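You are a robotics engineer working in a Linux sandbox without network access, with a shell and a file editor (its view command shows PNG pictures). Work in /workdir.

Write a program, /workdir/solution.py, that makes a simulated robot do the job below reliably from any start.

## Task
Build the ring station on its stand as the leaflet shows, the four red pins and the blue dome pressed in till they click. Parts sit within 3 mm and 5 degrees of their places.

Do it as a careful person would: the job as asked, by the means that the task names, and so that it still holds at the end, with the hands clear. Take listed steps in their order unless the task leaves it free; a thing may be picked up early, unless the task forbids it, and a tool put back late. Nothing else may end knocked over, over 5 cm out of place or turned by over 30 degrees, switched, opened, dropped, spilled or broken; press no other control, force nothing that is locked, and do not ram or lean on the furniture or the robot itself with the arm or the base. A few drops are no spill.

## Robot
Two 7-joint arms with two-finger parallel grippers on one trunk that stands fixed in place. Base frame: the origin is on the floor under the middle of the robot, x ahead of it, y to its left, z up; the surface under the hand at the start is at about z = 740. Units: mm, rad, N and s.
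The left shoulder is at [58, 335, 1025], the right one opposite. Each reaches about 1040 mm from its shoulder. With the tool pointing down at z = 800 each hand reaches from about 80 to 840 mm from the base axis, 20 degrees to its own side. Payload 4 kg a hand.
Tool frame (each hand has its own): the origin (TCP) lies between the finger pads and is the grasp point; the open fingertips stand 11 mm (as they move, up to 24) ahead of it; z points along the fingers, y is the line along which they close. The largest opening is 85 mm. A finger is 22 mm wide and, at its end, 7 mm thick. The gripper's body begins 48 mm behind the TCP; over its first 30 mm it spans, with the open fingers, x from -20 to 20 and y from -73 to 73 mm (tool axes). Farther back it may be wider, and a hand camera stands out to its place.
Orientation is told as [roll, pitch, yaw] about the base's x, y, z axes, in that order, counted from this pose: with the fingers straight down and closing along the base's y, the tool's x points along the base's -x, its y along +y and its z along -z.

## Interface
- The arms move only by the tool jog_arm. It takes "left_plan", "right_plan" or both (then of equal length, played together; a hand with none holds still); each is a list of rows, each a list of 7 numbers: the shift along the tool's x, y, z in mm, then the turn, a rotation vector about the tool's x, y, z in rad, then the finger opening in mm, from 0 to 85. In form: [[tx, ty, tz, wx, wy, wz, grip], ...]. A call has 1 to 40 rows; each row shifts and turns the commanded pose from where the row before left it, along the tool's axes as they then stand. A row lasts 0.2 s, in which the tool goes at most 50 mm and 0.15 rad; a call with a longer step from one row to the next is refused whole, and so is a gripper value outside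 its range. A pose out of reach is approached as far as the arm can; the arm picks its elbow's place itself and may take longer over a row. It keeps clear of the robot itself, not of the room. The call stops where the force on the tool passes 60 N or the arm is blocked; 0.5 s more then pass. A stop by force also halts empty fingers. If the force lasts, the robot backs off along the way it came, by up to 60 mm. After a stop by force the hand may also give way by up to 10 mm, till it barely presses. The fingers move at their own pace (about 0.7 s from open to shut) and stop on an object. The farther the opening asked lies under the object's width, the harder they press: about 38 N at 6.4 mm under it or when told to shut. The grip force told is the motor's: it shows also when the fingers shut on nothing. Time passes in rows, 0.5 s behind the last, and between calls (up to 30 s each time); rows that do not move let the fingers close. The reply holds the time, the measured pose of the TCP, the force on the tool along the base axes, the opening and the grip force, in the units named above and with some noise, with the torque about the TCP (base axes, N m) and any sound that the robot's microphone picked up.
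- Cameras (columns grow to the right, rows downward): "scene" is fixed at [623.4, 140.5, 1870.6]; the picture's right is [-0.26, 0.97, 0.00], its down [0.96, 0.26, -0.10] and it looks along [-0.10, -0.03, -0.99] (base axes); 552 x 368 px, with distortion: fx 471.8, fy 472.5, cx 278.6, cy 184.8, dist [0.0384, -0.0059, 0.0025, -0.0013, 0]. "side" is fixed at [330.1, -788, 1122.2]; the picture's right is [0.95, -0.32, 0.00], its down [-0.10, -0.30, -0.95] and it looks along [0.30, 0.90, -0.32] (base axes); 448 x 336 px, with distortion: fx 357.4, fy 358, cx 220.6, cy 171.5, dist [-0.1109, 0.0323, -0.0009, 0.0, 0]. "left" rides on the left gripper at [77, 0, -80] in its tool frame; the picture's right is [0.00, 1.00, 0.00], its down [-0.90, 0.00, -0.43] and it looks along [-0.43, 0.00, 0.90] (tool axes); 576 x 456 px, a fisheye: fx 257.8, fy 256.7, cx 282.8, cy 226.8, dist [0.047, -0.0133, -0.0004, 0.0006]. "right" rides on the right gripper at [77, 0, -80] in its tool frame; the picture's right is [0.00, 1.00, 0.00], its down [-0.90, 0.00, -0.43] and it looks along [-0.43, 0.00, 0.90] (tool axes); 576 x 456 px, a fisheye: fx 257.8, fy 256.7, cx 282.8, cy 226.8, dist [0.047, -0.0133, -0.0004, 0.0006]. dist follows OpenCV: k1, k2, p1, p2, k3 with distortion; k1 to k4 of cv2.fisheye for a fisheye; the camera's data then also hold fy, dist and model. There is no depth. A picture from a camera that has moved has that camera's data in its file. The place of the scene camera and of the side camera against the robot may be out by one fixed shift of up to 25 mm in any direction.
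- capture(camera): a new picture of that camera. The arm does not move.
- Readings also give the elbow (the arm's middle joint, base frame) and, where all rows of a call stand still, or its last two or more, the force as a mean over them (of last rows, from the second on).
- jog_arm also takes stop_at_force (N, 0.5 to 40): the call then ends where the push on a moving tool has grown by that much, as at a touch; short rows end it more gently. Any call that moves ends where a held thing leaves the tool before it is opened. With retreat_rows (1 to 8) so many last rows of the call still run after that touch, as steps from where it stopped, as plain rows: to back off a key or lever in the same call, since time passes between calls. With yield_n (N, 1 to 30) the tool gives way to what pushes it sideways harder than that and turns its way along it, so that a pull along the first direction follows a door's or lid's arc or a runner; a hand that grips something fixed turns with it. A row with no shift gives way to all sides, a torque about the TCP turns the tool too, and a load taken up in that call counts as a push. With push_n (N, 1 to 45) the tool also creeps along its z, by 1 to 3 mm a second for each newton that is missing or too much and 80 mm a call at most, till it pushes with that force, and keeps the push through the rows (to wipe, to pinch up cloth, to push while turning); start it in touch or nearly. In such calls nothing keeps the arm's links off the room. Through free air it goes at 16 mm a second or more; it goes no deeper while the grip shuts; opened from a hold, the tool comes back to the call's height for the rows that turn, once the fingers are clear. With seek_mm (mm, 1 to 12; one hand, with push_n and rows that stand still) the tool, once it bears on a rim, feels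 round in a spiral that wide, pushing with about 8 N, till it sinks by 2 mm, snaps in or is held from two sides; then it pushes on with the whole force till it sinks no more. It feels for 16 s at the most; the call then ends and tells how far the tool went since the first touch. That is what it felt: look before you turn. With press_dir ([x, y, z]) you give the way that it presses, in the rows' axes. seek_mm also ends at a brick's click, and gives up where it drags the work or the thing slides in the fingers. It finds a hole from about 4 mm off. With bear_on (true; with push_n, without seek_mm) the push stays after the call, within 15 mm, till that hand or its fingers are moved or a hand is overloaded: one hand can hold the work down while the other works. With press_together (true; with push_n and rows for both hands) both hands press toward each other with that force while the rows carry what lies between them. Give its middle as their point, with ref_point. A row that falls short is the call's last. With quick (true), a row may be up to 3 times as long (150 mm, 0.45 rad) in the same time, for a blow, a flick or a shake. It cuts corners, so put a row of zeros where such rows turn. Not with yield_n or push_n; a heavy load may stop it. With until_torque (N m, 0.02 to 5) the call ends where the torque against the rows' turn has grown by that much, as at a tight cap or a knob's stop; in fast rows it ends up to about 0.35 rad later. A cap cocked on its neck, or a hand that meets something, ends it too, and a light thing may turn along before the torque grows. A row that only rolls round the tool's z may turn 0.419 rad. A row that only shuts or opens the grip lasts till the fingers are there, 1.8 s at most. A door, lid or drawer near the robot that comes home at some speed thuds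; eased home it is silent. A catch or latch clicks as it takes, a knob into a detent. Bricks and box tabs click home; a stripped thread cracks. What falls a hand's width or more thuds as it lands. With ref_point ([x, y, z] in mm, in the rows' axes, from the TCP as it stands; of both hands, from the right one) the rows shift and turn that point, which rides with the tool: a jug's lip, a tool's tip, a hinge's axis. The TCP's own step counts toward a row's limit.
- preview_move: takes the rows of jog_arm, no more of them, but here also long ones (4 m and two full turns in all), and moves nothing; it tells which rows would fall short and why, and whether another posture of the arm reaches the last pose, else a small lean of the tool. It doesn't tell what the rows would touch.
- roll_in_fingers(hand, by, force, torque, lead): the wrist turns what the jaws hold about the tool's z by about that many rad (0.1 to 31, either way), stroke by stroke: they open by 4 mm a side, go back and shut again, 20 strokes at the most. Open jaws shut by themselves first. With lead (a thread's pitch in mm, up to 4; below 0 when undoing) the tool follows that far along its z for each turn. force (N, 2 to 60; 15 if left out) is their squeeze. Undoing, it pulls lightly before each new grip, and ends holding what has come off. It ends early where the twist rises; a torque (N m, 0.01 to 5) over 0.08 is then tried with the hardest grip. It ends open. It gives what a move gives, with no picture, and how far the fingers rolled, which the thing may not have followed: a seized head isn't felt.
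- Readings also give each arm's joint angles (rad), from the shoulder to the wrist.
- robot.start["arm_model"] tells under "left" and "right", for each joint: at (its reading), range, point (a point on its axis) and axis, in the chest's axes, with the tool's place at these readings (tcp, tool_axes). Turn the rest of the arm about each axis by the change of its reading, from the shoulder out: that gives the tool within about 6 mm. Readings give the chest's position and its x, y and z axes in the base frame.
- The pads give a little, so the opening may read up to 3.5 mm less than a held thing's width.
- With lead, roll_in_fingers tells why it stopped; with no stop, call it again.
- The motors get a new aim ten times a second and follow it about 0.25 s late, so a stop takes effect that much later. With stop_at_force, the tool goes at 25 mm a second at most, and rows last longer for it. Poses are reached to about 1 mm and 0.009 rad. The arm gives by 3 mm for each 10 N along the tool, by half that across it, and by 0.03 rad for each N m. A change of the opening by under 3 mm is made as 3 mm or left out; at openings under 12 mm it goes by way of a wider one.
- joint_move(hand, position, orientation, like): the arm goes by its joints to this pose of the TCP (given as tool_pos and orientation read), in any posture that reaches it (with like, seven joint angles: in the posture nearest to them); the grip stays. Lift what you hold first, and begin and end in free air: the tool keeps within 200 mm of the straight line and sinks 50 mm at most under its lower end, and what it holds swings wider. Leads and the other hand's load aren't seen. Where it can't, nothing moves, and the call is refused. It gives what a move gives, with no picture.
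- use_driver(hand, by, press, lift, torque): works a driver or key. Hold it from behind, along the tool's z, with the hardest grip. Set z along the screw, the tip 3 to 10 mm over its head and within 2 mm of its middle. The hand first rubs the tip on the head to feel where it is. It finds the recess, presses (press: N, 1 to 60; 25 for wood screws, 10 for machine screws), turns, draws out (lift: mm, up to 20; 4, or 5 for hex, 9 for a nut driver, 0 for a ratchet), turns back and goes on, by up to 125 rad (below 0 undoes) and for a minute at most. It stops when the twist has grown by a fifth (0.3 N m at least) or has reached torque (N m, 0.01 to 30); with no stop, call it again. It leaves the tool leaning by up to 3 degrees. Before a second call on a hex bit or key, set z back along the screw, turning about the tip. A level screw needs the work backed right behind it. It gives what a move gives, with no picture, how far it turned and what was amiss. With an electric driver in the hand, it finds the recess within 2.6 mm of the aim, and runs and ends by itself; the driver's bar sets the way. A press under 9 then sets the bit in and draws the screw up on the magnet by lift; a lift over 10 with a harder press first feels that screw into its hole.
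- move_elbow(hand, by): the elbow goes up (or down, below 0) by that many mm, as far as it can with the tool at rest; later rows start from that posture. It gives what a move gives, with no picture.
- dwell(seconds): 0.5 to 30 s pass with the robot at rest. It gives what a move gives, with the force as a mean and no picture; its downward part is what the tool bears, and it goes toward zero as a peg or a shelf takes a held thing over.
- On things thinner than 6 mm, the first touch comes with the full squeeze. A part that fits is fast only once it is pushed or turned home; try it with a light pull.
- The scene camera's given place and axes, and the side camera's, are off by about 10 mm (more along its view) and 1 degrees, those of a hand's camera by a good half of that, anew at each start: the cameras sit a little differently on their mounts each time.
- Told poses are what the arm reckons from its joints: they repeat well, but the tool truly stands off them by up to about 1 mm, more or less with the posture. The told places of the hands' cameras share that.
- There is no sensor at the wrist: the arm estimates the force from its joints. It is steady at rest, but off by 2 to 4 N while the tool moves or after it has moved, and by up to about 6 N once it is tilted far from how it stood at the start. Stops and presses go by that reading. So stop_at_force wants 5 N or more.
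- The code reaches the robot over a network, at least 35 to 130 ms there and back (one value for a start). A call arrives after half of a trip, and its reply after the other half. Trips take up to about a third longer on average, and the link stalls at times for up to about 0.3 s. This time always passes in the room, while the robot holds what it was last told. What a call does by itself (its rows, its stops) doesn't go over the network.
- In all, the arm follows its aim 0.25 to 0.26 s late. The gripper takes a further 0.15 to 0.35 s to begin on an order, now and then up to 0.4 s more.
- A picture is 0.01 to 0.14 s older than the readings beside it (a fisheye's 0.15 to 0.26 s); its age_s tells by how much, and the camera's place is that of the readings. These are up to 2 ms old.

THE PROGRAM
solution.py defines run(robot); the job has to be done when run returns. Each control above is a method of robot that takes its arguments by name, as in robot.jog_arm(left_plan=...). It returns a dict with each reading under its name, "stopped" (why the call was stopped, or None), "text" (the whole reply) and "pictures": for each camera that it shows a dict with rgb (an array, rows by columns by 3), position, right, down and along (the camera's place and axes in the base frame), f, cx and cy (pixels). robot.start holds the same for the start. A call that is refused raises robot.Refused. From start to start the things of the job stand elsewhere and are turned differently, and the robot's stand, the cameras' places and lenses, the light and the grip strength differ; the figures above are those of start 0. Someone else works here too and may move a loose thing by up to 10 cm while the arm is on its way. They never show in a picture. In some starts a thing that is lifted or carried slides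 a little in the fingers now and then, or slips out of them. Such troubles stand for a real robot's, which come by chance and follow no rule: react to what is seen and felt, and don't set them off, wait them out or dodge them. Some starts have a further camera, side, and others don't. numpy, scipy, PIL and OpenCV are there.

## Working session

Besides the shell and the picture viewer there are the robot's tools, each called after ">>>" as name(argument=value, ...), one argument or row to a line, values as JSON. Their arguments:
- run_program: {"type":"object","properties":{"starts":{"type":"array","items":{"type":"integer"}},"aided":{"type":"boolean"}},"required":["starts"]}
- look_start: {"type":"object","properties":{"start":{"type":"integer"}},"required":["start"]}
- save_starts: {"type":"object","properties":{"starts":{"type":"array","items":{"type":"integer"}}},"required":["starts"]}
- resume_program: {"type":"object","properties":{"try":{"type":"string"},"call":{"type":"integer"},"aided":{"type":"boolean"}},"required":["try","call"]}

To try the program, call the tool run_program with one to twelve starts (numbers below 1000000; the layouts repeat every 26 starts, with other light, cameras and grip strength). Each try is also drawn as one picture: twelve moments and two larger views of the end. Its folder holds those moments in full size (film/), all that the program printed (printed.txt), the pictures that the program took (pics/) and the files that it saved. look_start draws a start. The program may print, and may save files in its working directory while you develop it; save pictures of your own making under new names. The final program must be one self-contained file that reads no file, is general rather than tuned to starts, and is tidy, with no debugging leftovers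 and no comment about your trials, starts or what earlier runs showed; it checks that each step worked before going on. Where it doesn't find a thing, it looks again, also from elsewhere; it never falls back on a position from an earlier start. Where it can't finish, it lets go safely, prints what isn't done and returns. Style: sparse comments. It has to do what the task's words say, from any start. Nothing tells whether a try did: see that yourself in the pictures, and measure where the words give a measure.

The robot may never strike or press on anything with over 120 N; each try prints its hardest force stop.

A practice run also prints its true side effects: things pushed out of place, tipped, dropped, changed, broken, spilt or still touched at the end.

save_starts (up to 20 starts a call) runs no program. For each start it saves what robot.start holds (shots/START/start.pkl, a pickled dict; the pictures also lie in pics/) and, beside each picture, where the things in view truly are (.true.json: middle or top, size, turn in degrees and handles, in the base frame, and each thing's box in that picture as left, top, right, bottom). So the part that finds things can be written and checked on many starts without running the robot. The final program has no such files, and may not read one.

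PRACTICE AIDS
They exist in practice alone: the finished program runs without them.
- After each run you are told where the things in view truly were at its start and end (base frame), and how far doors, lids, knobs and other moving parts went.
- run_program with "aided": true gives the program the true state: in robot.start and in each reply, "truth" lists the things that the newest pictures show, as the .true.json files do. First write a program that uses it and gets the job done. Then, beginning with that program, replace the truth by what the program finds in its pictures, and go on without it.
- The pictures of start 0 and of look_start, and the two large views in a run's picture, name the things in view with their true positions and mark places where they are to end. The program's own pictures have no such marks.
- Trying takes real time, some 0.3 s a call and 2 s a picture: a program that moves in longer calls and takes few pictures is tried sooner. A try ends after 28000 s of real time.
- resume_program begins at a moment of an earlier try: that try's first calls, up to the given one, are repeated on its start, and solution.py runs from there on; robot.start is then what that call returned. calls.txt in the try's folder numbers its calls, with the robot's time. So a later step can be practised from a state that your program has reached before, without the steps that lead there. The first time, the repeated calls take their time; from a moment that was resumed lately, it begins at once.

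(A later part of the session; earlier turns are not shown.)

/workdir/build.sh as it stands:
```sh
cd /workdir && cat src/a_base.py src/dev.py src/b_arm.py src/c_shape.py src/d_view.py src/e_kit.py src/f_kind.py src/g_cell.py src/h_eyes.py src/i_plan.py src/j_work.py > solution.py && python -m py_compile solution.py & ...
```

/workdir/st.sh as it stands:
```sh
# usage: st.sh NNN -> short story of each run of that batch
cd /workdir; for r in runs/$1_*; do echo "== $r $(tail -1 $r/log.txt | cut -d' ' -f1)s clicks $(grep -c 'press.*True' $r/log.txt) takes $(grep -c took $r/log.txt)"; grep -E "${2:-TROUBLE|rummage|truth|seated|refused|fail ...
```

>>> run_program(
  starts=[0,2,5,7,9,12,15,19],
  aided=true,
)

```text
start 0: the program ran to its end; ended at 152 s after 86 calls; force stops 0; side effects: none; picture: runs/029_start0/film.png
truly, at the start (base frame, mm): grey curved beam middle [550.0, 299.0, 755.0], turned 80.0 degrees; white curved beam middle [848.0, -182.0, 747.0], turned 146.0 degrees; grey curved beam middle [454.0, 189.0, 746.0], turned -99.0 degrees; white curved beam middle [631.0, -47.0, 756.0], turned -6.0 degrees; grey curved beam middle [527.0, 518.0, 755.0], turned 128.0 degrees; white curved beam middle [493.0, -139.0, 756.0], turned -43.0 degrees; grey curved beam middle [669.0, 324.0, 755.0], turned 149.0 degrees; white curved beam middle [731.0, -91.0, 756.0], turned -93.0 degrees; spoke cross middle [688.0, 490.0, 756.0], turned 118.0 degrees; striped drum middle [461.0, 302.0, 758.0], turned 73.0 degrees; red pin middle [668.0, -351.0, 747.0], turned -74.0 degrees; red pin middle [760.0, -328.0, 750.0], turned -59.0 degrees; red pin middle [714.0, -330.0, 747.0], turned -73.0 degrees; red pin middle [818.0, -274.0, 747.0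], turned -102.0 degrees; blue dome middle [614.0, -304.0, 760.0], turned 47.0 degrees; project board middle [628.0, 100.0, 762.0], turned -90.0 degrees
truly, at the end (base frame, mm): grey curved beam middle [550.0, 299.0, 755.0], turned 80.0 degrees; white curved beam middle [848.0, -182.0, 747.0], turned 146.0 degrees; grey curved beam middle [454.0, 189.0, 746.0], turned -99.0 degrees; white curved beam middle [631.0, -47.0, 756.0], turned -6.0 degrees; grey curved beam middle [527.0, 518.0, 755.0], turned 128.0 degrees; white curved beam middle [493.0, -139.0, 756.0], turned -43.0 degrees; grey curved beam middle [669.0, 324.0, 755.0], turned 149.0 degrees; white curved beam middle [731.0, -91.0, 756.0], turned -93.0 degrees; spoke cross middle [623.0, 100.0, 788.0], turned 90.0 degrees; striped drum middle [461.0, 302.0, 758.0], turned 73.0 degrees; red pin middle [668.0, -351.0, 747.0], turned -74.0 degrees; red pin middle [760.0, -328.0, 750.0], turned -59.0 degrees; red pin middle [714.0, -330.0, 747.0], turned -73.0 degrees; red pin middle [818.0, -274.0, 747.0], turned -102.0 degrees; blue dome middle [614.0, -304.0, 760.0], turned 47.0 degrees

start 2: the program ran to its end; ended at 154 s after 86 calls; force stops 0; side effects: none; picture: runs/029_start2/film.png
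truly, at the start (base frame, mm): grey curved beam middle [468.0, 25.0, 753.0], turned -101.0 degrees; white curved beam middle [516.0, -166.0, 756.0], turned 118.0 degrees; grey curved beam middle [489.0, 432.0, 755.0], turned -72.0 degrees; white curved beam middle [604.0, -214.0, 756.0], turned -78.0 degrees; grey curved beam middle [667.0, 241.0, 755.0], turned -89.0 degrees; white curved beam middle [667.0, -143.0, 756.0], turned -89.0 degrees; grey curved beam middle [592.0, 394.0, 755.0], turned 61.0 degrees; white curved beam middle [834.0, -340.0, 747.0], turned 80.0 degrees; spoke cross middle [745.0, 393.0, 756.0], turned -176.0 degrees; striped drum middle [467.0, 293.0, 759.0], turned -114.0 degrees; red pin middle [497.0, -78.0, 756.0], turned 18.0 degrees; red pin middle [495.0, -274.0, 756.0], turned 71.0 degrees; red pin middle [627.0, -358.0, 756.0], turned 63.0 degrees; red pin middle [677.0, -352.0, 756.0], turned 114.0 degrees; blue dome middle [494.0, -328.0, 760.0], turned -147.0 degrees; ring stand middle [623.0, 50.0, 788.0], turned -90.0 degrees
truly, at the end (base frame, mm): grey curved beam middle [468.0, 25.0, 753.0], turned -101.0 degrees; white curved beam middle [516.0, -166.0, 756.0], turned 118.0 degrees; grey curved beam middle [489.0, 432.0, 755.0], turned -72.0 degrees; white curved beam middle [604.0, -214.0, 756.0], turned -78.0 degrees; grey curved beam middle [667.0, 241.0, 755.0], turned -89.0 degrees; white curved beam middle [667.0, -143.0, 756.0], turned -89.0 degrees; grey curved beam middle [592.0, 394.0, 755.0], turned 61.0 degrees; white curved beam middle [834.0, -340.0, 747.0], turned 80.0 degrees; spoke cross middle [623.0, 50.0, 788.0], turned 90.0 degrees; striped drum middle [467.0, 293.0, 759.0], turned -114.0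 degrees; red pin middle [496.0, -76.0, 756.0], turned 109.0 degrees; red pin middle [497.0, -275.0, 756.0], turned -16.0 degrees; red pin middle [666.0, -415.0, 747.0], turned -64.0 degrees; red pin middle [678.0, -351.0, 756.0], turned 33.0 degrees; blue dome middle [494.0, -328.0, 760.0], turned -147.0 degrees

start 5: the program ran to its end; ended at 251 s after 126 calls; force stops 0; side effects: none; picture: runs/029_start5/film.png
truly, at the start (base frame, mm): grey curved beam middle [499.0, 257.0, 752.0], turned -34.0 degrees; white curved beam middle [657.0, -273.0, 756.0], turned -87.0 degrees; grey curved beam middle [515.0, -78.0, 751.0], turned 83.0 degrees; white curved beam middle [634.0, -432.0, 753.0], turned -7.0 degrees; grey curved beam middle [497.0, 98.0, 752.0], turned -39.0 degrees; white curved beam middle [541.0, -261.0, 756.0], turned 116.0 degrees; grey curved beam middle [724.0, 137.0, 755.0], turned -179.0 degrees; white curved beam middle [782.0, -228.0, 756.0], turned 93.0 degrees; spoke cross middle [730.0, 372.0, 756.0], turned -99.0 degrees; striped drum middle [645.0, 227.0, 762.0], turned 60.0 degrees; red pin middle [738.0, -423.0, 751.0], turned -148.0 degrees; red pin middle [877.0, -262.0, 747.0], turned -21.0 degrees; red pin middle [810.0, -410.0, 756.0], turned -126.0 degrees; red pin middle [839.0, -355.0, 747.0], turned 4.0 degrees; blue dome middle [651.0, -160.0, 760.0], turned 46.0 degrees; ring stand middle [673.0, 0.0, 788.0], turned -90.0 degrees
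truly, at the end (base frame, mm): grey curved beam middle [499.0, 257.0, 752.0], turned -34.0 degrees; white curved beam middle [657.0, -273.0, 756.0], turned -87.0 degrees; grey curved beam middle [515.0, -78.0, 751.0], turned 83.0 degrees; white curved beam middle [634.0, -432.0, 753.0], turned -6.0 degrees; grey curved beam middle [497.0, 98.0, 752.0], turned -39.0 degrees; white curved beam middle [541.0, -261.0, 756.0], turned 116.0 degrees; grey curved beam middle [724.0, 137.0, 755.0], turned -179.0 degrees; white curved beam middle [782.0, -228.0, 756.0], turned 93.0 degrees; spoke cross middle [673.0, 0.0, 788.0], turned -180.0 degrees; striped drum middle [645.0, 227.0, 762.0], turned 60.0 degrees; red pin middle [738.0, -423.0, 751.0], turned -148.0 degrees; red pin middle [877.0, -262.0, 747.0], turned -21.0 degrees; red pin middle [810.0, -410.0, 756.0], turned -126.0 degrees; red pin middle [839.0, -355.0, 747.0], turned 4.0 degrees; blue dome middle [651.0, -160.0, 760.0], turned 46.0 degrees

start 7: the program ran to its end; ended at 146 s after 89 calls; force stops 0; side effects: none; picture: runs/029_start7/film.png
truly, at the start (base frame, mm): grey curved beam middle [493.0, 241.0, 755.0], turned 9.0 degrees; white curved beam middle [539.0, -95.0, 756.0], turned -87.0 degrees; grey curved beam middle [704.0, 305.0, 755.0], turned -149.0 degrees; white curved beam middle [603.0, -90.0, 756.0], turned -92.0 degrees; grey curved beam middle [607.0, 468.0, 755.0], turned 102.0 degrees; white curved beam middle [711.0, -91.0, 756.0], turned -63.0 degrees; grey curved beam middle [429.0, 142.0, 751.0], turned 152.0 degrees; white curved beam middle [628.0, -337.0, 754.0], turned 42.0 degrees; spoke cross middle [730.0, 465.0, 756.0], turned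 5.0 degrees; striped drum middle [469.0, 438.0, 759.0], turned -179.0 degrees; red pin middle [496.0, -164.0, 756.0], turned 114.0 degrees; red pin middle [624.0, -197.0, 756.0], turned -155.0 degrees; red pin middle [757.0, -333.0, 747.0], turned -65.0 degrees; blue dome middle [434.0, 23.0, 751.0], turned 67.0 degrees; project board middle [628.0, 100.0, 762.0], turned -90.0 degrees; ring stand middle [623.0, 100.0, 788.0], turned -90.0 degrees
truly, at the end (base frame, mm): grey curved beam middle [493.0, 241.0, 755.0], turned 9.0 degrees; white curved beam middle [539.0, -95.0, 756.0], turned -87.0 degrees; grey curved beam middle [704.0, 305.0, 755.0], turned -149.0 degrees; white curved beam middle [603.0, -90.0, 756.0], turned -92.0 degrees; grey curved beam middle [607.0, 468.0, 755.0], turned 102.0 degrees; white curved beam middle [711.0, -91.0, 756.0], turned -63.0 degrees; grey curved beam middle [429.0, 142.0, 751.0], turned 152.0 degrees; white curved beam middle [628.0, -337.0, 754.0], turned 42.0 degrees; spoke cross middle [623.0, 100.0, 788.0], turned -90.0 degrees; striped drum middle [469.0, 438.0, 759.0], turned -179.0 degrees; red pin middle [496.0, -164.0, 756.0], turned 114.0 degrees; red pin middle [624.0, -197.0, 756.0], turned -155.0 degrees; red pin middle [757.0, -333.0, 747.0], turned -65.0 degrees; blue dome middle [434.0, 23.0, 751.0], turned 67.0 degrees; pins drawer middle [108.0, -606.0, 787.0], slid to 0.0 (shut 0.0, open 115.0)
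truly, parts that move: pins drawer slides from 0 (shut) to 115 (open) mm: 0 at the start, 0 to 0 on the way, 0 at the end

start 9: the program ran to its end; ended at 275 s after 144 calls; force stops 0; side effects: none; picture: runs/029_start9/film.png
truly, at the start (base frame, mm): grey curved beam middle [315.0, 44.0, 746.0], turned -120.0 degrees; white curved beam middle [444.0, -253.0, 753.0], turned -5.0 degrees; grey curved beam middle [603.0, 144.0, 755.0], turned -92.0 degrees; white curved beam middle [517.0, -376.0, 756.0], turned -98.0 degrees; grey curved beam middle [516.0, 137.0, 755.0], turned -89.0 degrees; white curved beam middle [586.0, -232.0, 756.0], turned 126.0 degrees; grey curved beam middle [731.0, 143.0, 755.0], turned -93.0 degrees; white curved beam middle [731.0, -241.0, 756.0], turned -93.0 degrees; spoke cross middle [727.0, 332.0, 756.0], turned -47.0 degrees; striped drum middle [534.0, 362.0, 762.0], turned -56.0 degrees; red pin middle [645.0, -413.0, 756.0], turned -120.0 degrees; red pin middle [801.0, -442.0, 747.0], turned 159.0 degrees; red pin middle [660.0, -191.0, 756.0], turned -30.0 degrees; red pin middle [658.0, -500.0, 747.0], turned -111.0 degrees; blue dome middle [595.0, -435.0, 760.0], turned -1.0 degrees; project board middle [628.0, -50.0, 762.0], turned -90.0 degrees
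truly, at the end (base frame, mm): grey curved beam middle [315.0, 44.0, 746.0], turned -120.0 degrees; white curved beam middle [444.0, -253.0, 753.0], turned -5.0 degrees; grey curved beam middle [603.0, 144.0, 755.0], turned -92.0 degrees; white curved beam middle [517.0, -376.0, 756.0], turned -98.0 degrees; grey curved beam middle [516.0, 137.0, 755.0], turned -89.0 degrees; white curved beam middle [586.0, -232.0, 756.0], turned 126.0 degrees; grey curved beam middle [731.0, 143.0, 755.0], turned -93.0 degrees; white curved beam middle [731.0, -241.0, 756.0], turned -93.0 degrees; spoke cross middle [623.0, -50.0, 788.0], turned -90.0 degrees; striped drum middle [534.0, 362.0, 762.0], turned -56.0 degrees; red pin middle [643.0, -413.0, 756.0], turned -171.0 degrees; red pin middle [801.0, -442.0, 747.0], turned 159.0 degrees; red pin middle [659.0, -192.0, 756.0], turned -118.0 degrees; red pin middle [658.0, -500.0, 747.0], turned -111.0 degrees; blue dome middle [595.0, -435.0, 760.0], turned -1.0 degrees

start 12: the program ran to its end; ended at 216 s after 115 calls; force stops 0; side effects: none; picture: runs/029_start12/film.png
truly, at the start (base frame, mm): grey curved beam middle [505.0, 409.0, 755.0], turned -84.0 degrees; white curved beam middle [469.0, -119.0, 755.0], turned 176.0 degrees; grey curved beam middle [614.0, 282.0, 755.0], turned -89.0 degrees; white curved beam middle [603.0, -140.0, 756.0], turned -92.0 degrees; grey curved beam middle [667.0, 241.0, 755.0], turned -89.0 degrees; white curved beam middle [667.0, -143.0, 756.0], turned -89.0 degrees; grey curved beam middle [765.0, 313.0, 755.0], turned 21.0 degrees; white curved beam middle [530.0, -248.0, 756.0], turned 177.0 degrees; spoke cross middle [625.0, 451.0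, 756.0], turned 7.0 degrees; striped drum middle [497.0, 191.0, 762.0], turned -97.0 degrees; red pin middle [412.0, -46.0, 747.0], turned -67.0 degrees; red pin middle [553.0, -369.0, 752.0], turned -84.0 degrees; red pin middle [753.0, -298.0, 756.0], turned 178.0 degrees; red pin middle [727.0, -399.0, 747.0], turned -97.0 degrees; blue dome middle [844.0, -265.0, 751.0], turned 136.0 degrees; project board middle [628.0, 50.0, 762.0], turned -90.0 degrees
truly, at the end (base frame, mm): grey curved beam middle [505.0, 409.0, 755.0], turned -84.0 degrees; white curved beam middle [469.0, -119.0, 755.0], turned 176.0 degrees; grey curved beam middle [614.0, 282.0, 755.0], turned -89.0 degrees; white curved beam middle [603.0, -140.0, 756.0], turned -92.0 degrees; grey curved beam middle [667.0, 241.0, 755.0], turned -89.0 degrees; white curved beam middle [667.0, -143.0, 756.0], turned -89.0 degrees; grey curved beam middle [765.0, 313.0, 755.0], turned 21.0 degrees; white curved beam middle [530.0, -248.0, 756.0], turned 177.0 degrees; spoke cross middle [623.0, 50.0, 788.0], turned 0.0 degrees; striped drum middle [497.0, 191.0, 762.0], turned -97.0 degrees; red pin middle [412.0, -46.0, 747.0], turned -67.0 degrees; red pin middle [553.0, -369.0, 752.0], turned -81.0 degrees; red pin middle [753.0, -298.0, 756.0], turned 178.0 degrees; red pin middle [727.0, -399.0, 747.0], turned -97.0 degrees; blue dome middle [844.0, -265.0, 751.0], turned 136.0 degrees

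start 15: the program ran to its end; ended at 215 s after 116 calls; force stops 0; side effects: none; picture: runs/029_start15/film.png
truly, at the start (base frame, mm): grey curved beam middle [577.0, 251.0, 755.0], turned 125.0 degrees; white curved beam middle [460.0, -75.0, 753.0], turned -64.0 degrees; grey curved beam middle [472.0, 217.0, 754.0], turned -84.0 degrees; white curved beam middle [556.0, -251.0, 756.0], turned -135.0 degrees; grey curved beam middle [667.0, 191.0, 755.0], turned -89.0 degrees; white curved beam middle [667.0, -193.0, 756.0], turned -89.0 degrees; grey curved beam middle [731.0, 193.0, 755.0], turned -93.0 degrees; white curved beam middle [735.0, -176.0, 756.0], turned -73.0 degrees; spoke cross middle [720.0, 431.0, 755.0], turned -73.0 degrees; striped drum middle [503.0, 375.0, 762.0], turned -81.0 degrees; red pin middle [548.0, -143.0, 756.0], turned 65.0 degrees; red pin middle [522.0, -378.0, 756.0], turned 124.0 degrees; red pin middle [790.0, -375.0, 747.0], turned -20.0 degrees; red pin middle [451.0, -267.0, 747.0], turned 111.0 degrees; blue dome middle [684.0, -403.0, 760.0], turned 150.0 degrees; project board middle [628.0, 0.0, 762.0], turned -90.0 degrees
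truly, at the end (base frame, mm): grey curved beam middle [577.0, 251.0, 755.0], turned 125.0 degrees; white curved beam middle [460.0, -75.0, 753.0], turned -64.0 degrees; grey curved beam middle [472.0, 217.0, 754.0], turned -84.0 degrees; white curved beam middle [556.0, -251.0, 756.0], turned -135.0 degrees; grey curved beam middle [667.0, 191.0, 755.0], turned -89.0 degrees; white curved beam middle [667.0, -193.0, 756.0], turned -89.0 degrees; grey curved beam middle [731.0, 193.0, 755.0], turned -93.0 degrees; white curved beam middle [735.0, -176.0, 756.0], turned -73.0 degrees; spoke cross middle [623.0, 0.0, 788.0], turned 0.0 degrees; striped drum middle [503.0, 375.0, 762.0], turned -81.0 degrees; red pin middle [548.0, -143.0, 756.0], turned 65.0 degrees; red pin middle [522.0, -378.0, 756.0], turned 124.0 degrees; red pin middle [790.0, -375.0, 747.0], turned -20.0 degrees; red pin middle [451.0, -267.0, 747.0], turned 111.0 degrees; blue dome middle [684.0, -403.0, 760.0], turned 150.0 degrees

start 19: the program ran to its end; ended at 235 s after 124 calls; force stops 0; side effects: none; picture: runs/029_start19/film.png
truly, at the start (base frame, mm): grey curved beam middle [412.0, -8.0, 746.0], turned -62.0 degrees; white curved beam middle [666.0, -474.0, 755.0], turned -24.0 degrees; grey curved beam middle [603.0, 144.0, 755.0], turned -92.0 degrees; white curved beam middle [616.0, -303.0, 756.0], turned 91.0 degrees; grey curved beam middle [667.0, 141.0, 755.0], turned -89.0 degrees; white curved beam middle [667.0, -243.0, 756.0], turned -89.0 degrees; grey curved beam middle [731.0, 143.0, 755.0], turned -93.0 degrees; white curved beam middle [731.0, -241.0, 756.0], turned -93.0 degrees; spoke cross middle [744.0, 360.0, 756.0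], turned -139.0 degrees; striped drum middle [551.0, 367.0, 762.0], turned -43.0 degrees; red pin middle [492.0, -371.0, 756.0], turned 35.0 degrees; red pin middle [826.0, -311.0, 747.0], turned 26.0 degrees; red pin middle [830.0, -430.0, 747.0], turned -27.0 degrees; red pin middle [779.0, -458.0, 751.0], turned 20.0 degrees; blue dome middle [537.0, -439.0, 760.0], turned -47.0 degrees; project board middle [628.0, -50.0, 762.0], turned -90.0 degrees
truly, at the end (base frame, mm): grey curved beam middle [412.0, -8.0, 746.0], turned -62.0 degrees; white curved beam middle [666.0, -475.0, 755.0], turned -24.0 degrees; grey curved beam middle [603.0, 144.0, 755.0], turned -92.0 degrees; white curved beam middle [616.0, -303.0, 756.0], turned 91.0 degrees; grey curved beam middle [667.0, 141.0, 755.0], turned -89.0 degrees; white curved beam middle [667.0, -243.0, 756.0], turned -89.0 degrees; grey curved beam middle [731.0, 143.0, 755.0], turned -93.0 degrees; white curved beam middle [731.0, -241.0, 756.0], turned -93.0 degrees; spoke cross middle [623.0, -50.0, 788.0], turned 180.0 degrees; striped drum middle [551.0, 367.0, 762.0], turned -43.0 degrees; red pin middle [491.0, -369.0, 757.0], turned 122.0 degrees; red pin middle [826.0, -311.0, 747.0], turned 26.0 degrees; red pin middle [830.0, -430.0, 747.0], turned -27.0 degrees; red pin middle [779.0, -458.0, 751.0], turned 20.0 degrees; blue dome middle [537.0, -439.0, 760.0], turned -47.0 degrees
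```

```bash
cd /workdir; cat drops.json; W=150 sh st.sh 029 "CASE|swing|TROUBLE|took|tilt|swung" | head -100
```

```text
{"only":1,"cases":["none","swing0.7","swing1.1","flip"]}
== runs/029_start0 152s clicks 0 takes 1
110 plan spoke cross left cost 0.09 g 0 from [687.3 490 772.9] [0 0 -1] 57.25 to [622.6 100.1 804.6] [0 0 -1] tilt 0.0
110 CASE ['swing1.1']
110 swing False True
123  took [0.1 0 -0] opening 43.6 [-0.8 1.1 2]
== runs/029_start12 216s clicks 0 takes 2
111 CASE ['flip']
111 plan spoke cross left cost 17.62 g 38 from [620.5 474.2 770.4] [-0 0.5 -0.8] 24 to [374 73.3 783.8] [-0.4 -0.7 -0.5] tilt 1.5
129  took [0.4 0.3 -0] opening 15.6 [1.2 1 0.1]
170 plan spoke cross left cost 0.09 g 0 from [370.8 33.2 763.5] [0 0 -1] 57.25 to [621.7 49.6 804.5] [0 0 -1] tilt 0.0
188  took [-0.1 0.1 0.1] opening 43.6 [0.1 -0.9 1.6]
== runs/029_start15 215s clicks 0 takes 2
104 CASE ['flip']
104 plan spoke cross left cost 17.83 g 37 from [712.7 460.1 768.8] [-0 0.1 -0.9] 28 to [379.5 -97.1 783.9] [-0.4 -0.7 -0.5] tilt 1.81
121  took [-0.1 0 -0.1] opening 15.7 [-0.7 0.4 0.2]
163 plan spoke cross left cost 2.15 g 1 from [355.4 -140.3 765.5] [0 0 -1] 28 to [593.3 -0.1 806.5] [0 0 -1] tilt 0.0
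183  took [-0 -0.4 -0] opening 16 [-0.9 -0.5 -0.6]
== runs/029_start19 234s clicks 0 takes 2
109 plan spoke cross left cost 0.03 g 0 from [744.5 360 772.1] [0 0 -1] 57.25 to [622.8 -49.9 803.9] [0 0 -1] tilt 0.0
109 CASE ['swing0.7']
109 swing True True
127  took [-0.1 0.6 0.2] opening 15.5 [-0.1 1.1 2.8]
136 TROUBLE the spoke cross has swung round in the fingers
184 plan spoke cross left cost 0.04 g 0 from [370.6 -150.2 763] [0 0 -1] 57.25 to [624.2 -50.5 803.9] [0 0 -1] tilt 0.0
206  took [-1.2 0.6 -0.1] opening 43.6 [-0.2 -1.1 1.7]
== runs/029_start2 154s clicks 0 takes 1
109 plan spoke cross left cost 0.11 g 0 from [745.4 393.4 772] [0 -0 -1] 57.25 to [623.6 49.9 803.9] [0 0 -1] tilt 0.0
109 CASE ['swing0.7']
109 swing False True
123  took [-0.4 -0 0.1] opening 43.7 [0.9 1.9 0.5]
== runs/029_start5 251s clicks 0 takes 2
107 CASE ['flip']
107 plan spoke cross left cost 13.78 g 267 from [718.7 301.1 775.6] [0 0.5 -0.8] 28 to [419 18.2 878.2] [-0.7 -0.3 -0.5] tilt 1.5
126  took [-0.3 -0 -0.1] opening 16 [0.7 -0.7 1.1]
199 plan spoke cross right cost 0.51 g 0 from [318 38.1 763.2] [0 0 -1] 57.25 to [672.5 0.3 804.1] [0 0 -1] tilt 0.0
220  took [1.1 0.1 -0.6] opening 43.7 [-0.9 0.1 -0.5]
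== runs/029_start7 146s clicks 0 takes 1
104 plan spoke cross left cost 0.11 g 0 from [730.6 463.9 772.3] [-0 -0 -1] 57.25 to [623.3 98.9 803.7] [0 0 -1] tilt 0.0
116  took [-0.3 0.5 -0.5] opening 43.7 [0.1 0.1 1.1]
== runs/029_start9 275s clicks 0 takes 3
105 CASE ['flip']
105 plan spoke cross right cost 14.53 g 267 from [675.4 282 774.9] [0.4 0.4 -0.8] 28 to [353.4 -69.4 877.5] [0.3 -0.7 -0.5] tilt 1.5
126  took [-0.6 0.3 -0.2] opening 15.5 [1 0.2 1.4]
165 plan spoke cross right cost 13.09 g 80 from [367 -97.3 835] [-0.4 -0.1 -0.8] 24.8 to [385.3 -112.8 847] [-0 0.4 -0.8] tilt 1.07
190  took [-0.2 0 0] opening 14.5 [1.4 0.4 -1.4]
225 plan spoke cross left cost 0.09 g 0 from [376.6 -91.8 762.8] [0 0 -1] 57.25 to [623.2 -50.3 803.7] [0 0 -1] tilt 0.0
245  took [-0.2 -0.1 -0.5] opening 43.6 [0.8 -2.4 0.3]
```

```bash
cd /workdir; echo '{}' > drops.json; cat resume.txt 2>/dev/null; sh build.sh; wc -l solution.py; ls; free -m
```

```text
/workdir/runs/027_start144/ck_868.2.pkl
2093 solution.py
2093 solution.py
__pycache__
base.py
build.sh
crop.py
devlib.py
drops.json
dset.py
final.py
final.sh
final_v1.py
geo1.py
geo2.py
geo3.py
geo4.py
geo5.py
geo6.py
geolib.py
ks.py
lg.sh
lint.py
log.txt
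mem.py
mont.py
pics
resume.txt
rs.sh
rum.py
runs
shots
sim.py
slid.py
solution.py
src
src_bak_ctx5
src_bak_ctx6
src_bak_ctx6b
st.sh
start0
sto.sh
sub.py
t1.py
t10.py
t11.py
t12.py
t13.py
t14.py
t15.py
t16.py
t2.py
t3.py
t4.py
t5.py
t6.py
t7.py
t8.py
t9.py
tr.py
v
vset.py
why.py
               total        used        free      shared  buff/cache   available
Mem:            3984         395        3270          13         566        3589
Swap:              0           0           0
```

```bash
cd /workdir; cat src/dev.py | head -130; cat rs.sh
```

```text
VERBOSE, LOGFILE, SHOTS = 1, open('log.txt', 'w'), []  # DEV
def log(*a, v=0):  # DEV
    a = [np.round(x, 2).tolist() if isinstance(x, (np.ndarray, float, np.floating)) else x for x in a]  # DEV
    print('%.0f' % Arm.clock, *a, file=LOGFILE, flush=True)  # DEV
def keep(tag, view, items):  # DEV
    if tag:  # DEV
        im = (255 * (np.clip(view.rgb, 0, 255) / 255) ** 0.7).astype(np.uint8)[..., ::-1]  # DEV
        SHOTS.append(['k%03d_%s_%.0f.jpg' % (len(SHOTS), tag, Arm.clock), cv2.resize(im, None, fx=2, fy=2, interpolation=cv2.INTER_CUBIC)])  # DEV
    name, im = SHOTS[-1]  # DEV
    for shape, T in items:  # DEV
        e = view.edges(shape, T, 3)  # DEV
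        for p, h in zip((view.project(carry(T, e[4])) + .5) * 2 - .5, (e[2] * np.exp(-.5 * (e[1] / .9) ** 2)).max(1)) if e else []:  # DEV
            cv2.circle(im, (int(p[0] * 16), int(p[1] * 16)), 10, (0, 255, 0) if h > .4 else (255, 0, 255), -1, cv2.LINE_AA, 4)  # DEV
    cv2.imwrite(name, im, [1, 90])  # DEV
    if len(SHOTS) > 1: SHOTS[-2][1] = None  # DEV
import pickle, glob  # DEV
def checkpoint(b):  # DEV
    b.arms[0].pause()  # DEV
    ki = b.kinds.index  # DEV
    d = dict(t=Arm.clock, start={k: v for k, v in b.robot.start.items() if k in ('arm_model', 'chest position')}, bench=b.bench, slid=b.slid, gone=b.gone,  # DEV
             loose=[(ki(p.kind), p.pose, [FLAT, TIPPED, LODGED].index(p.spread) + 10) for p in b.loose], placed=[(ki(p.kind), p.pose) for p in b.placed], fast=[p.fast for p in b.placed],  # DEV
             arms=[dict(mount=a.mount, stand=a.stand, balance=a.balance, aim=a.aim, grip=a.grip) for a in b.arms], at=b.arms[0].at)  # DEV
    pickle.dump(d, open('ck_%.1f.pkl' % Arm.clock, 'wb'))  # DEV
def resumed(robot):  # DEV
    t = robot.start.get('t', 0)  # DEV
    if t < 1: return None  # DEV
    d = pickle.load(open(open('/workdir/resume.txt').read().strip(), 'rb'))  # DEV
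    robot.start.update(d['start'])  # DEV
    b = Builder(robot); b.settle_on(d['bench']); b.slid, b.gone = d['slid'], d['gone']  # DEV
    b.loose = [Part(b.kinds[k], T, [FLAT, TIPPED, LODGED][f - 10] if f > 1 else FLAT if f else TIPPED) for k, T, f in d['loose']]; b.placed = [Part(b.kinds[k], T) for k, T in d['placed']]  # DEV
    for p, f in zip(b.placed, d.get('fast', [True] * 20)): p.fast = f  # DEV
    for a, s in zip(b.arms, d['arms']): a.__dict__.update(s)  # DEV
    b.chart(); b.survey = lambda: None; return b  # DEV
def checkviews(b, views, point):  # DEV
    ki = b.kinds.index; rep = b.robot.capture(camera='scene'); log('truth', [(t['name'], t['centre'], t.get('yaw'), t.get('tilt')) for t in rep.get('truth', []) if any(k.name.split()[-1] in t['name'] for k in b.wanted()) and np.linalg.norm(np.array(t['centre'][:2]) - point[:2]) < 250 and not any(np.linalg.norm(np.array(t['centre']) - m) < 7 for m in [p.middle for p in b.loose] + [carry(b.stand, p.middle) for p in b.placed])])  # DEV
    vs = [dict(pose=v.pose, rgb=np.float16(v.rgb), focal=v.focal, centre=v.centre, lens=v.lens, balance=v.balance, size=v.size, depth=np.float16(v.depth), fresh=np.uint8(v.fresh)) for v in views]  # DEV
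    pickle.dump(dict(views=vs, point=point, bench=b.bench, slid=b.slid, truth=rep.get('truth'), wanted=[ki(k) for k in b.wanted()], loose=[(ki(p.kind), p.pose) for p in b.loose], placed=[(ki(p.kind), p.pose) for p in b.placed]), open('rum_%.0f.pkl' % Arm.clock, 'wb'))  # DEV
def dev_drop(b, arm, T):  # DEV
    import json  # DEV
    if not hasattr(b, 'rng'): b.rng, b.drops = np.random.default_rng(int(1000 * abs(arm.at[0, 3]) + Arm.clock * 10)), json.load(open('/workdir/drops.json'))  # DEV
    kind = arm.part.kind  # DEV
    if b.rng.random() > b.drops.get(kind.name, 0) or len(b.placed) in b.__dict__.setdefault('dropped', set()): return  # DEV
    b.dropped.add(len(b.placed)); d = offset(arm.aim, T); way = unit(d[:3] * [1, 1, 0]); back = max(0, b.rng.uniform(*b.drops.get('back', (-30, 170)))); back = min(back, np.linalg.norm(d[:2]))  # DEV
    P = nudged(arm.aim, d * (1 - back / np.linalg.norm(d[:2]))) if back else T  # DEV
    if back: P = b.aloft(arm.body(), pose(-40 * way) @ P)  # DEV
    if arm.chain.posture(b.aloft(arm.body(), P)) is None: return  # DEV
    b.travel(arm, P); v = way * b.rng.uniform(*b.drops.get('v', (3, 18))) * (back > 0)  # DEV
    if back: arm.line(b.aloft(arm.body(), pose(40 * way) @ P) if 0 else raised(P, b.aloft(arm.body(), pose(4 * v) @ P)[2, 3] - P[2, 3]))  # DEV
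    arm.grip = arm.opening + 16; part, arm.part = arm.part, None; arm.follow([pose(v * (i + 1)) @ arm.aim for i in range(4)])  # DEV
    at = arm.at.copy(); arm.pause(1); arm.line(arm.chain.drawn_in(raised(arm.aim, 50))); arm.fingers(0); b.lose(carry(at @ arm.held, kind.middle) * [1, 1, 0] + b.bench[2, 3] * Z)  # DEV
    raise Trouble('DEV drop of %s back %.0f' % (kind.name, back))  # DEV
import json; CFG = json.load(open('/workdir/drops.json'))  # DEV
def dev_case(b, name):  # DEV
    key = int(round(abs(b.robot.start['left_tool_pos'][0]) * 10))  # DEV
    todo = b.__dict__.setdefault('todo', {CFG['cases'][key % len(CFG['cases'])]} if 'cases' in CFG else set())  # DEV
    hit = [c for c in todo if c.startswith(name)]; todo -= set(hit)  # DEV
    if hit: log('CASE', hit)  # DEV
    return hit and hit[0]  # DEV
def dev_flip(b):  # DEV
    for p in b.loose:  # DEV
        if p.kind.order == 4 and dev_case(b, 'flip'): p.pose, p.spread = p.pose @ p.kind.flip, LODGED  # DEV
def dev_swing(b, pick, end):  # DEV
    kind = pick.site.part.kind; case = kind.order == 4 and dev_case(b, 'swing')  # DEV
    if not case: return pick, end  # DEV
    g = Grasp(kind.shape, leaning(np.array([30., 0, 2]), Y, 0.95), 0)  # DEV
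    if abs(carry(inv(g.pose), kind.middle)[2]) < 25: g = Grasp(kind.shape, leaning(np.array([30., 0, 2]), Y, -0.95), 0)  # DEV
    lie = copy.copy(g); lie.pose = inv(swung(inv(g.pose), np.sign(carry(inv(g.pose), kind.middle)[0]) * float(case[5:])))  # DEV
    p, e = b.reach(pick.arm, kind, g, [pick.site]), b.reach(pick.arm, kind, lie, b.vacant(kind))  # DEV
    log('swing', bool(p), bool(e))  # DEV
    if not (p and e): return pick, end  # DEV
    b.lie = lie; return p, e  # DEV
def dev_lie(b, arm):  # DEV
    lie = b.__dict__.pop('lie', None)  # DEV
    if lie: arm.line(raised(arm.aim, 30)); arm.grasp = lie; arm.held = arm.gripped = inv(lie.pose)  # DEV
# usage: rs.sh run time  -> chooses the last checkpoint at or before that time, prints its call
cd /workdir; f=$(ls runs/$1/ck_*.pkl | sed -E 's/.*ck_(.*)\.pkl/\1/' | sort -n | awk -v t=$2 '$1<=t+0.6' | tail -1)
echo /workdir/runs/$1/ck_$f.pkl > resume.txt; grep " $f s dwell" runs/$1/calls.txt
```

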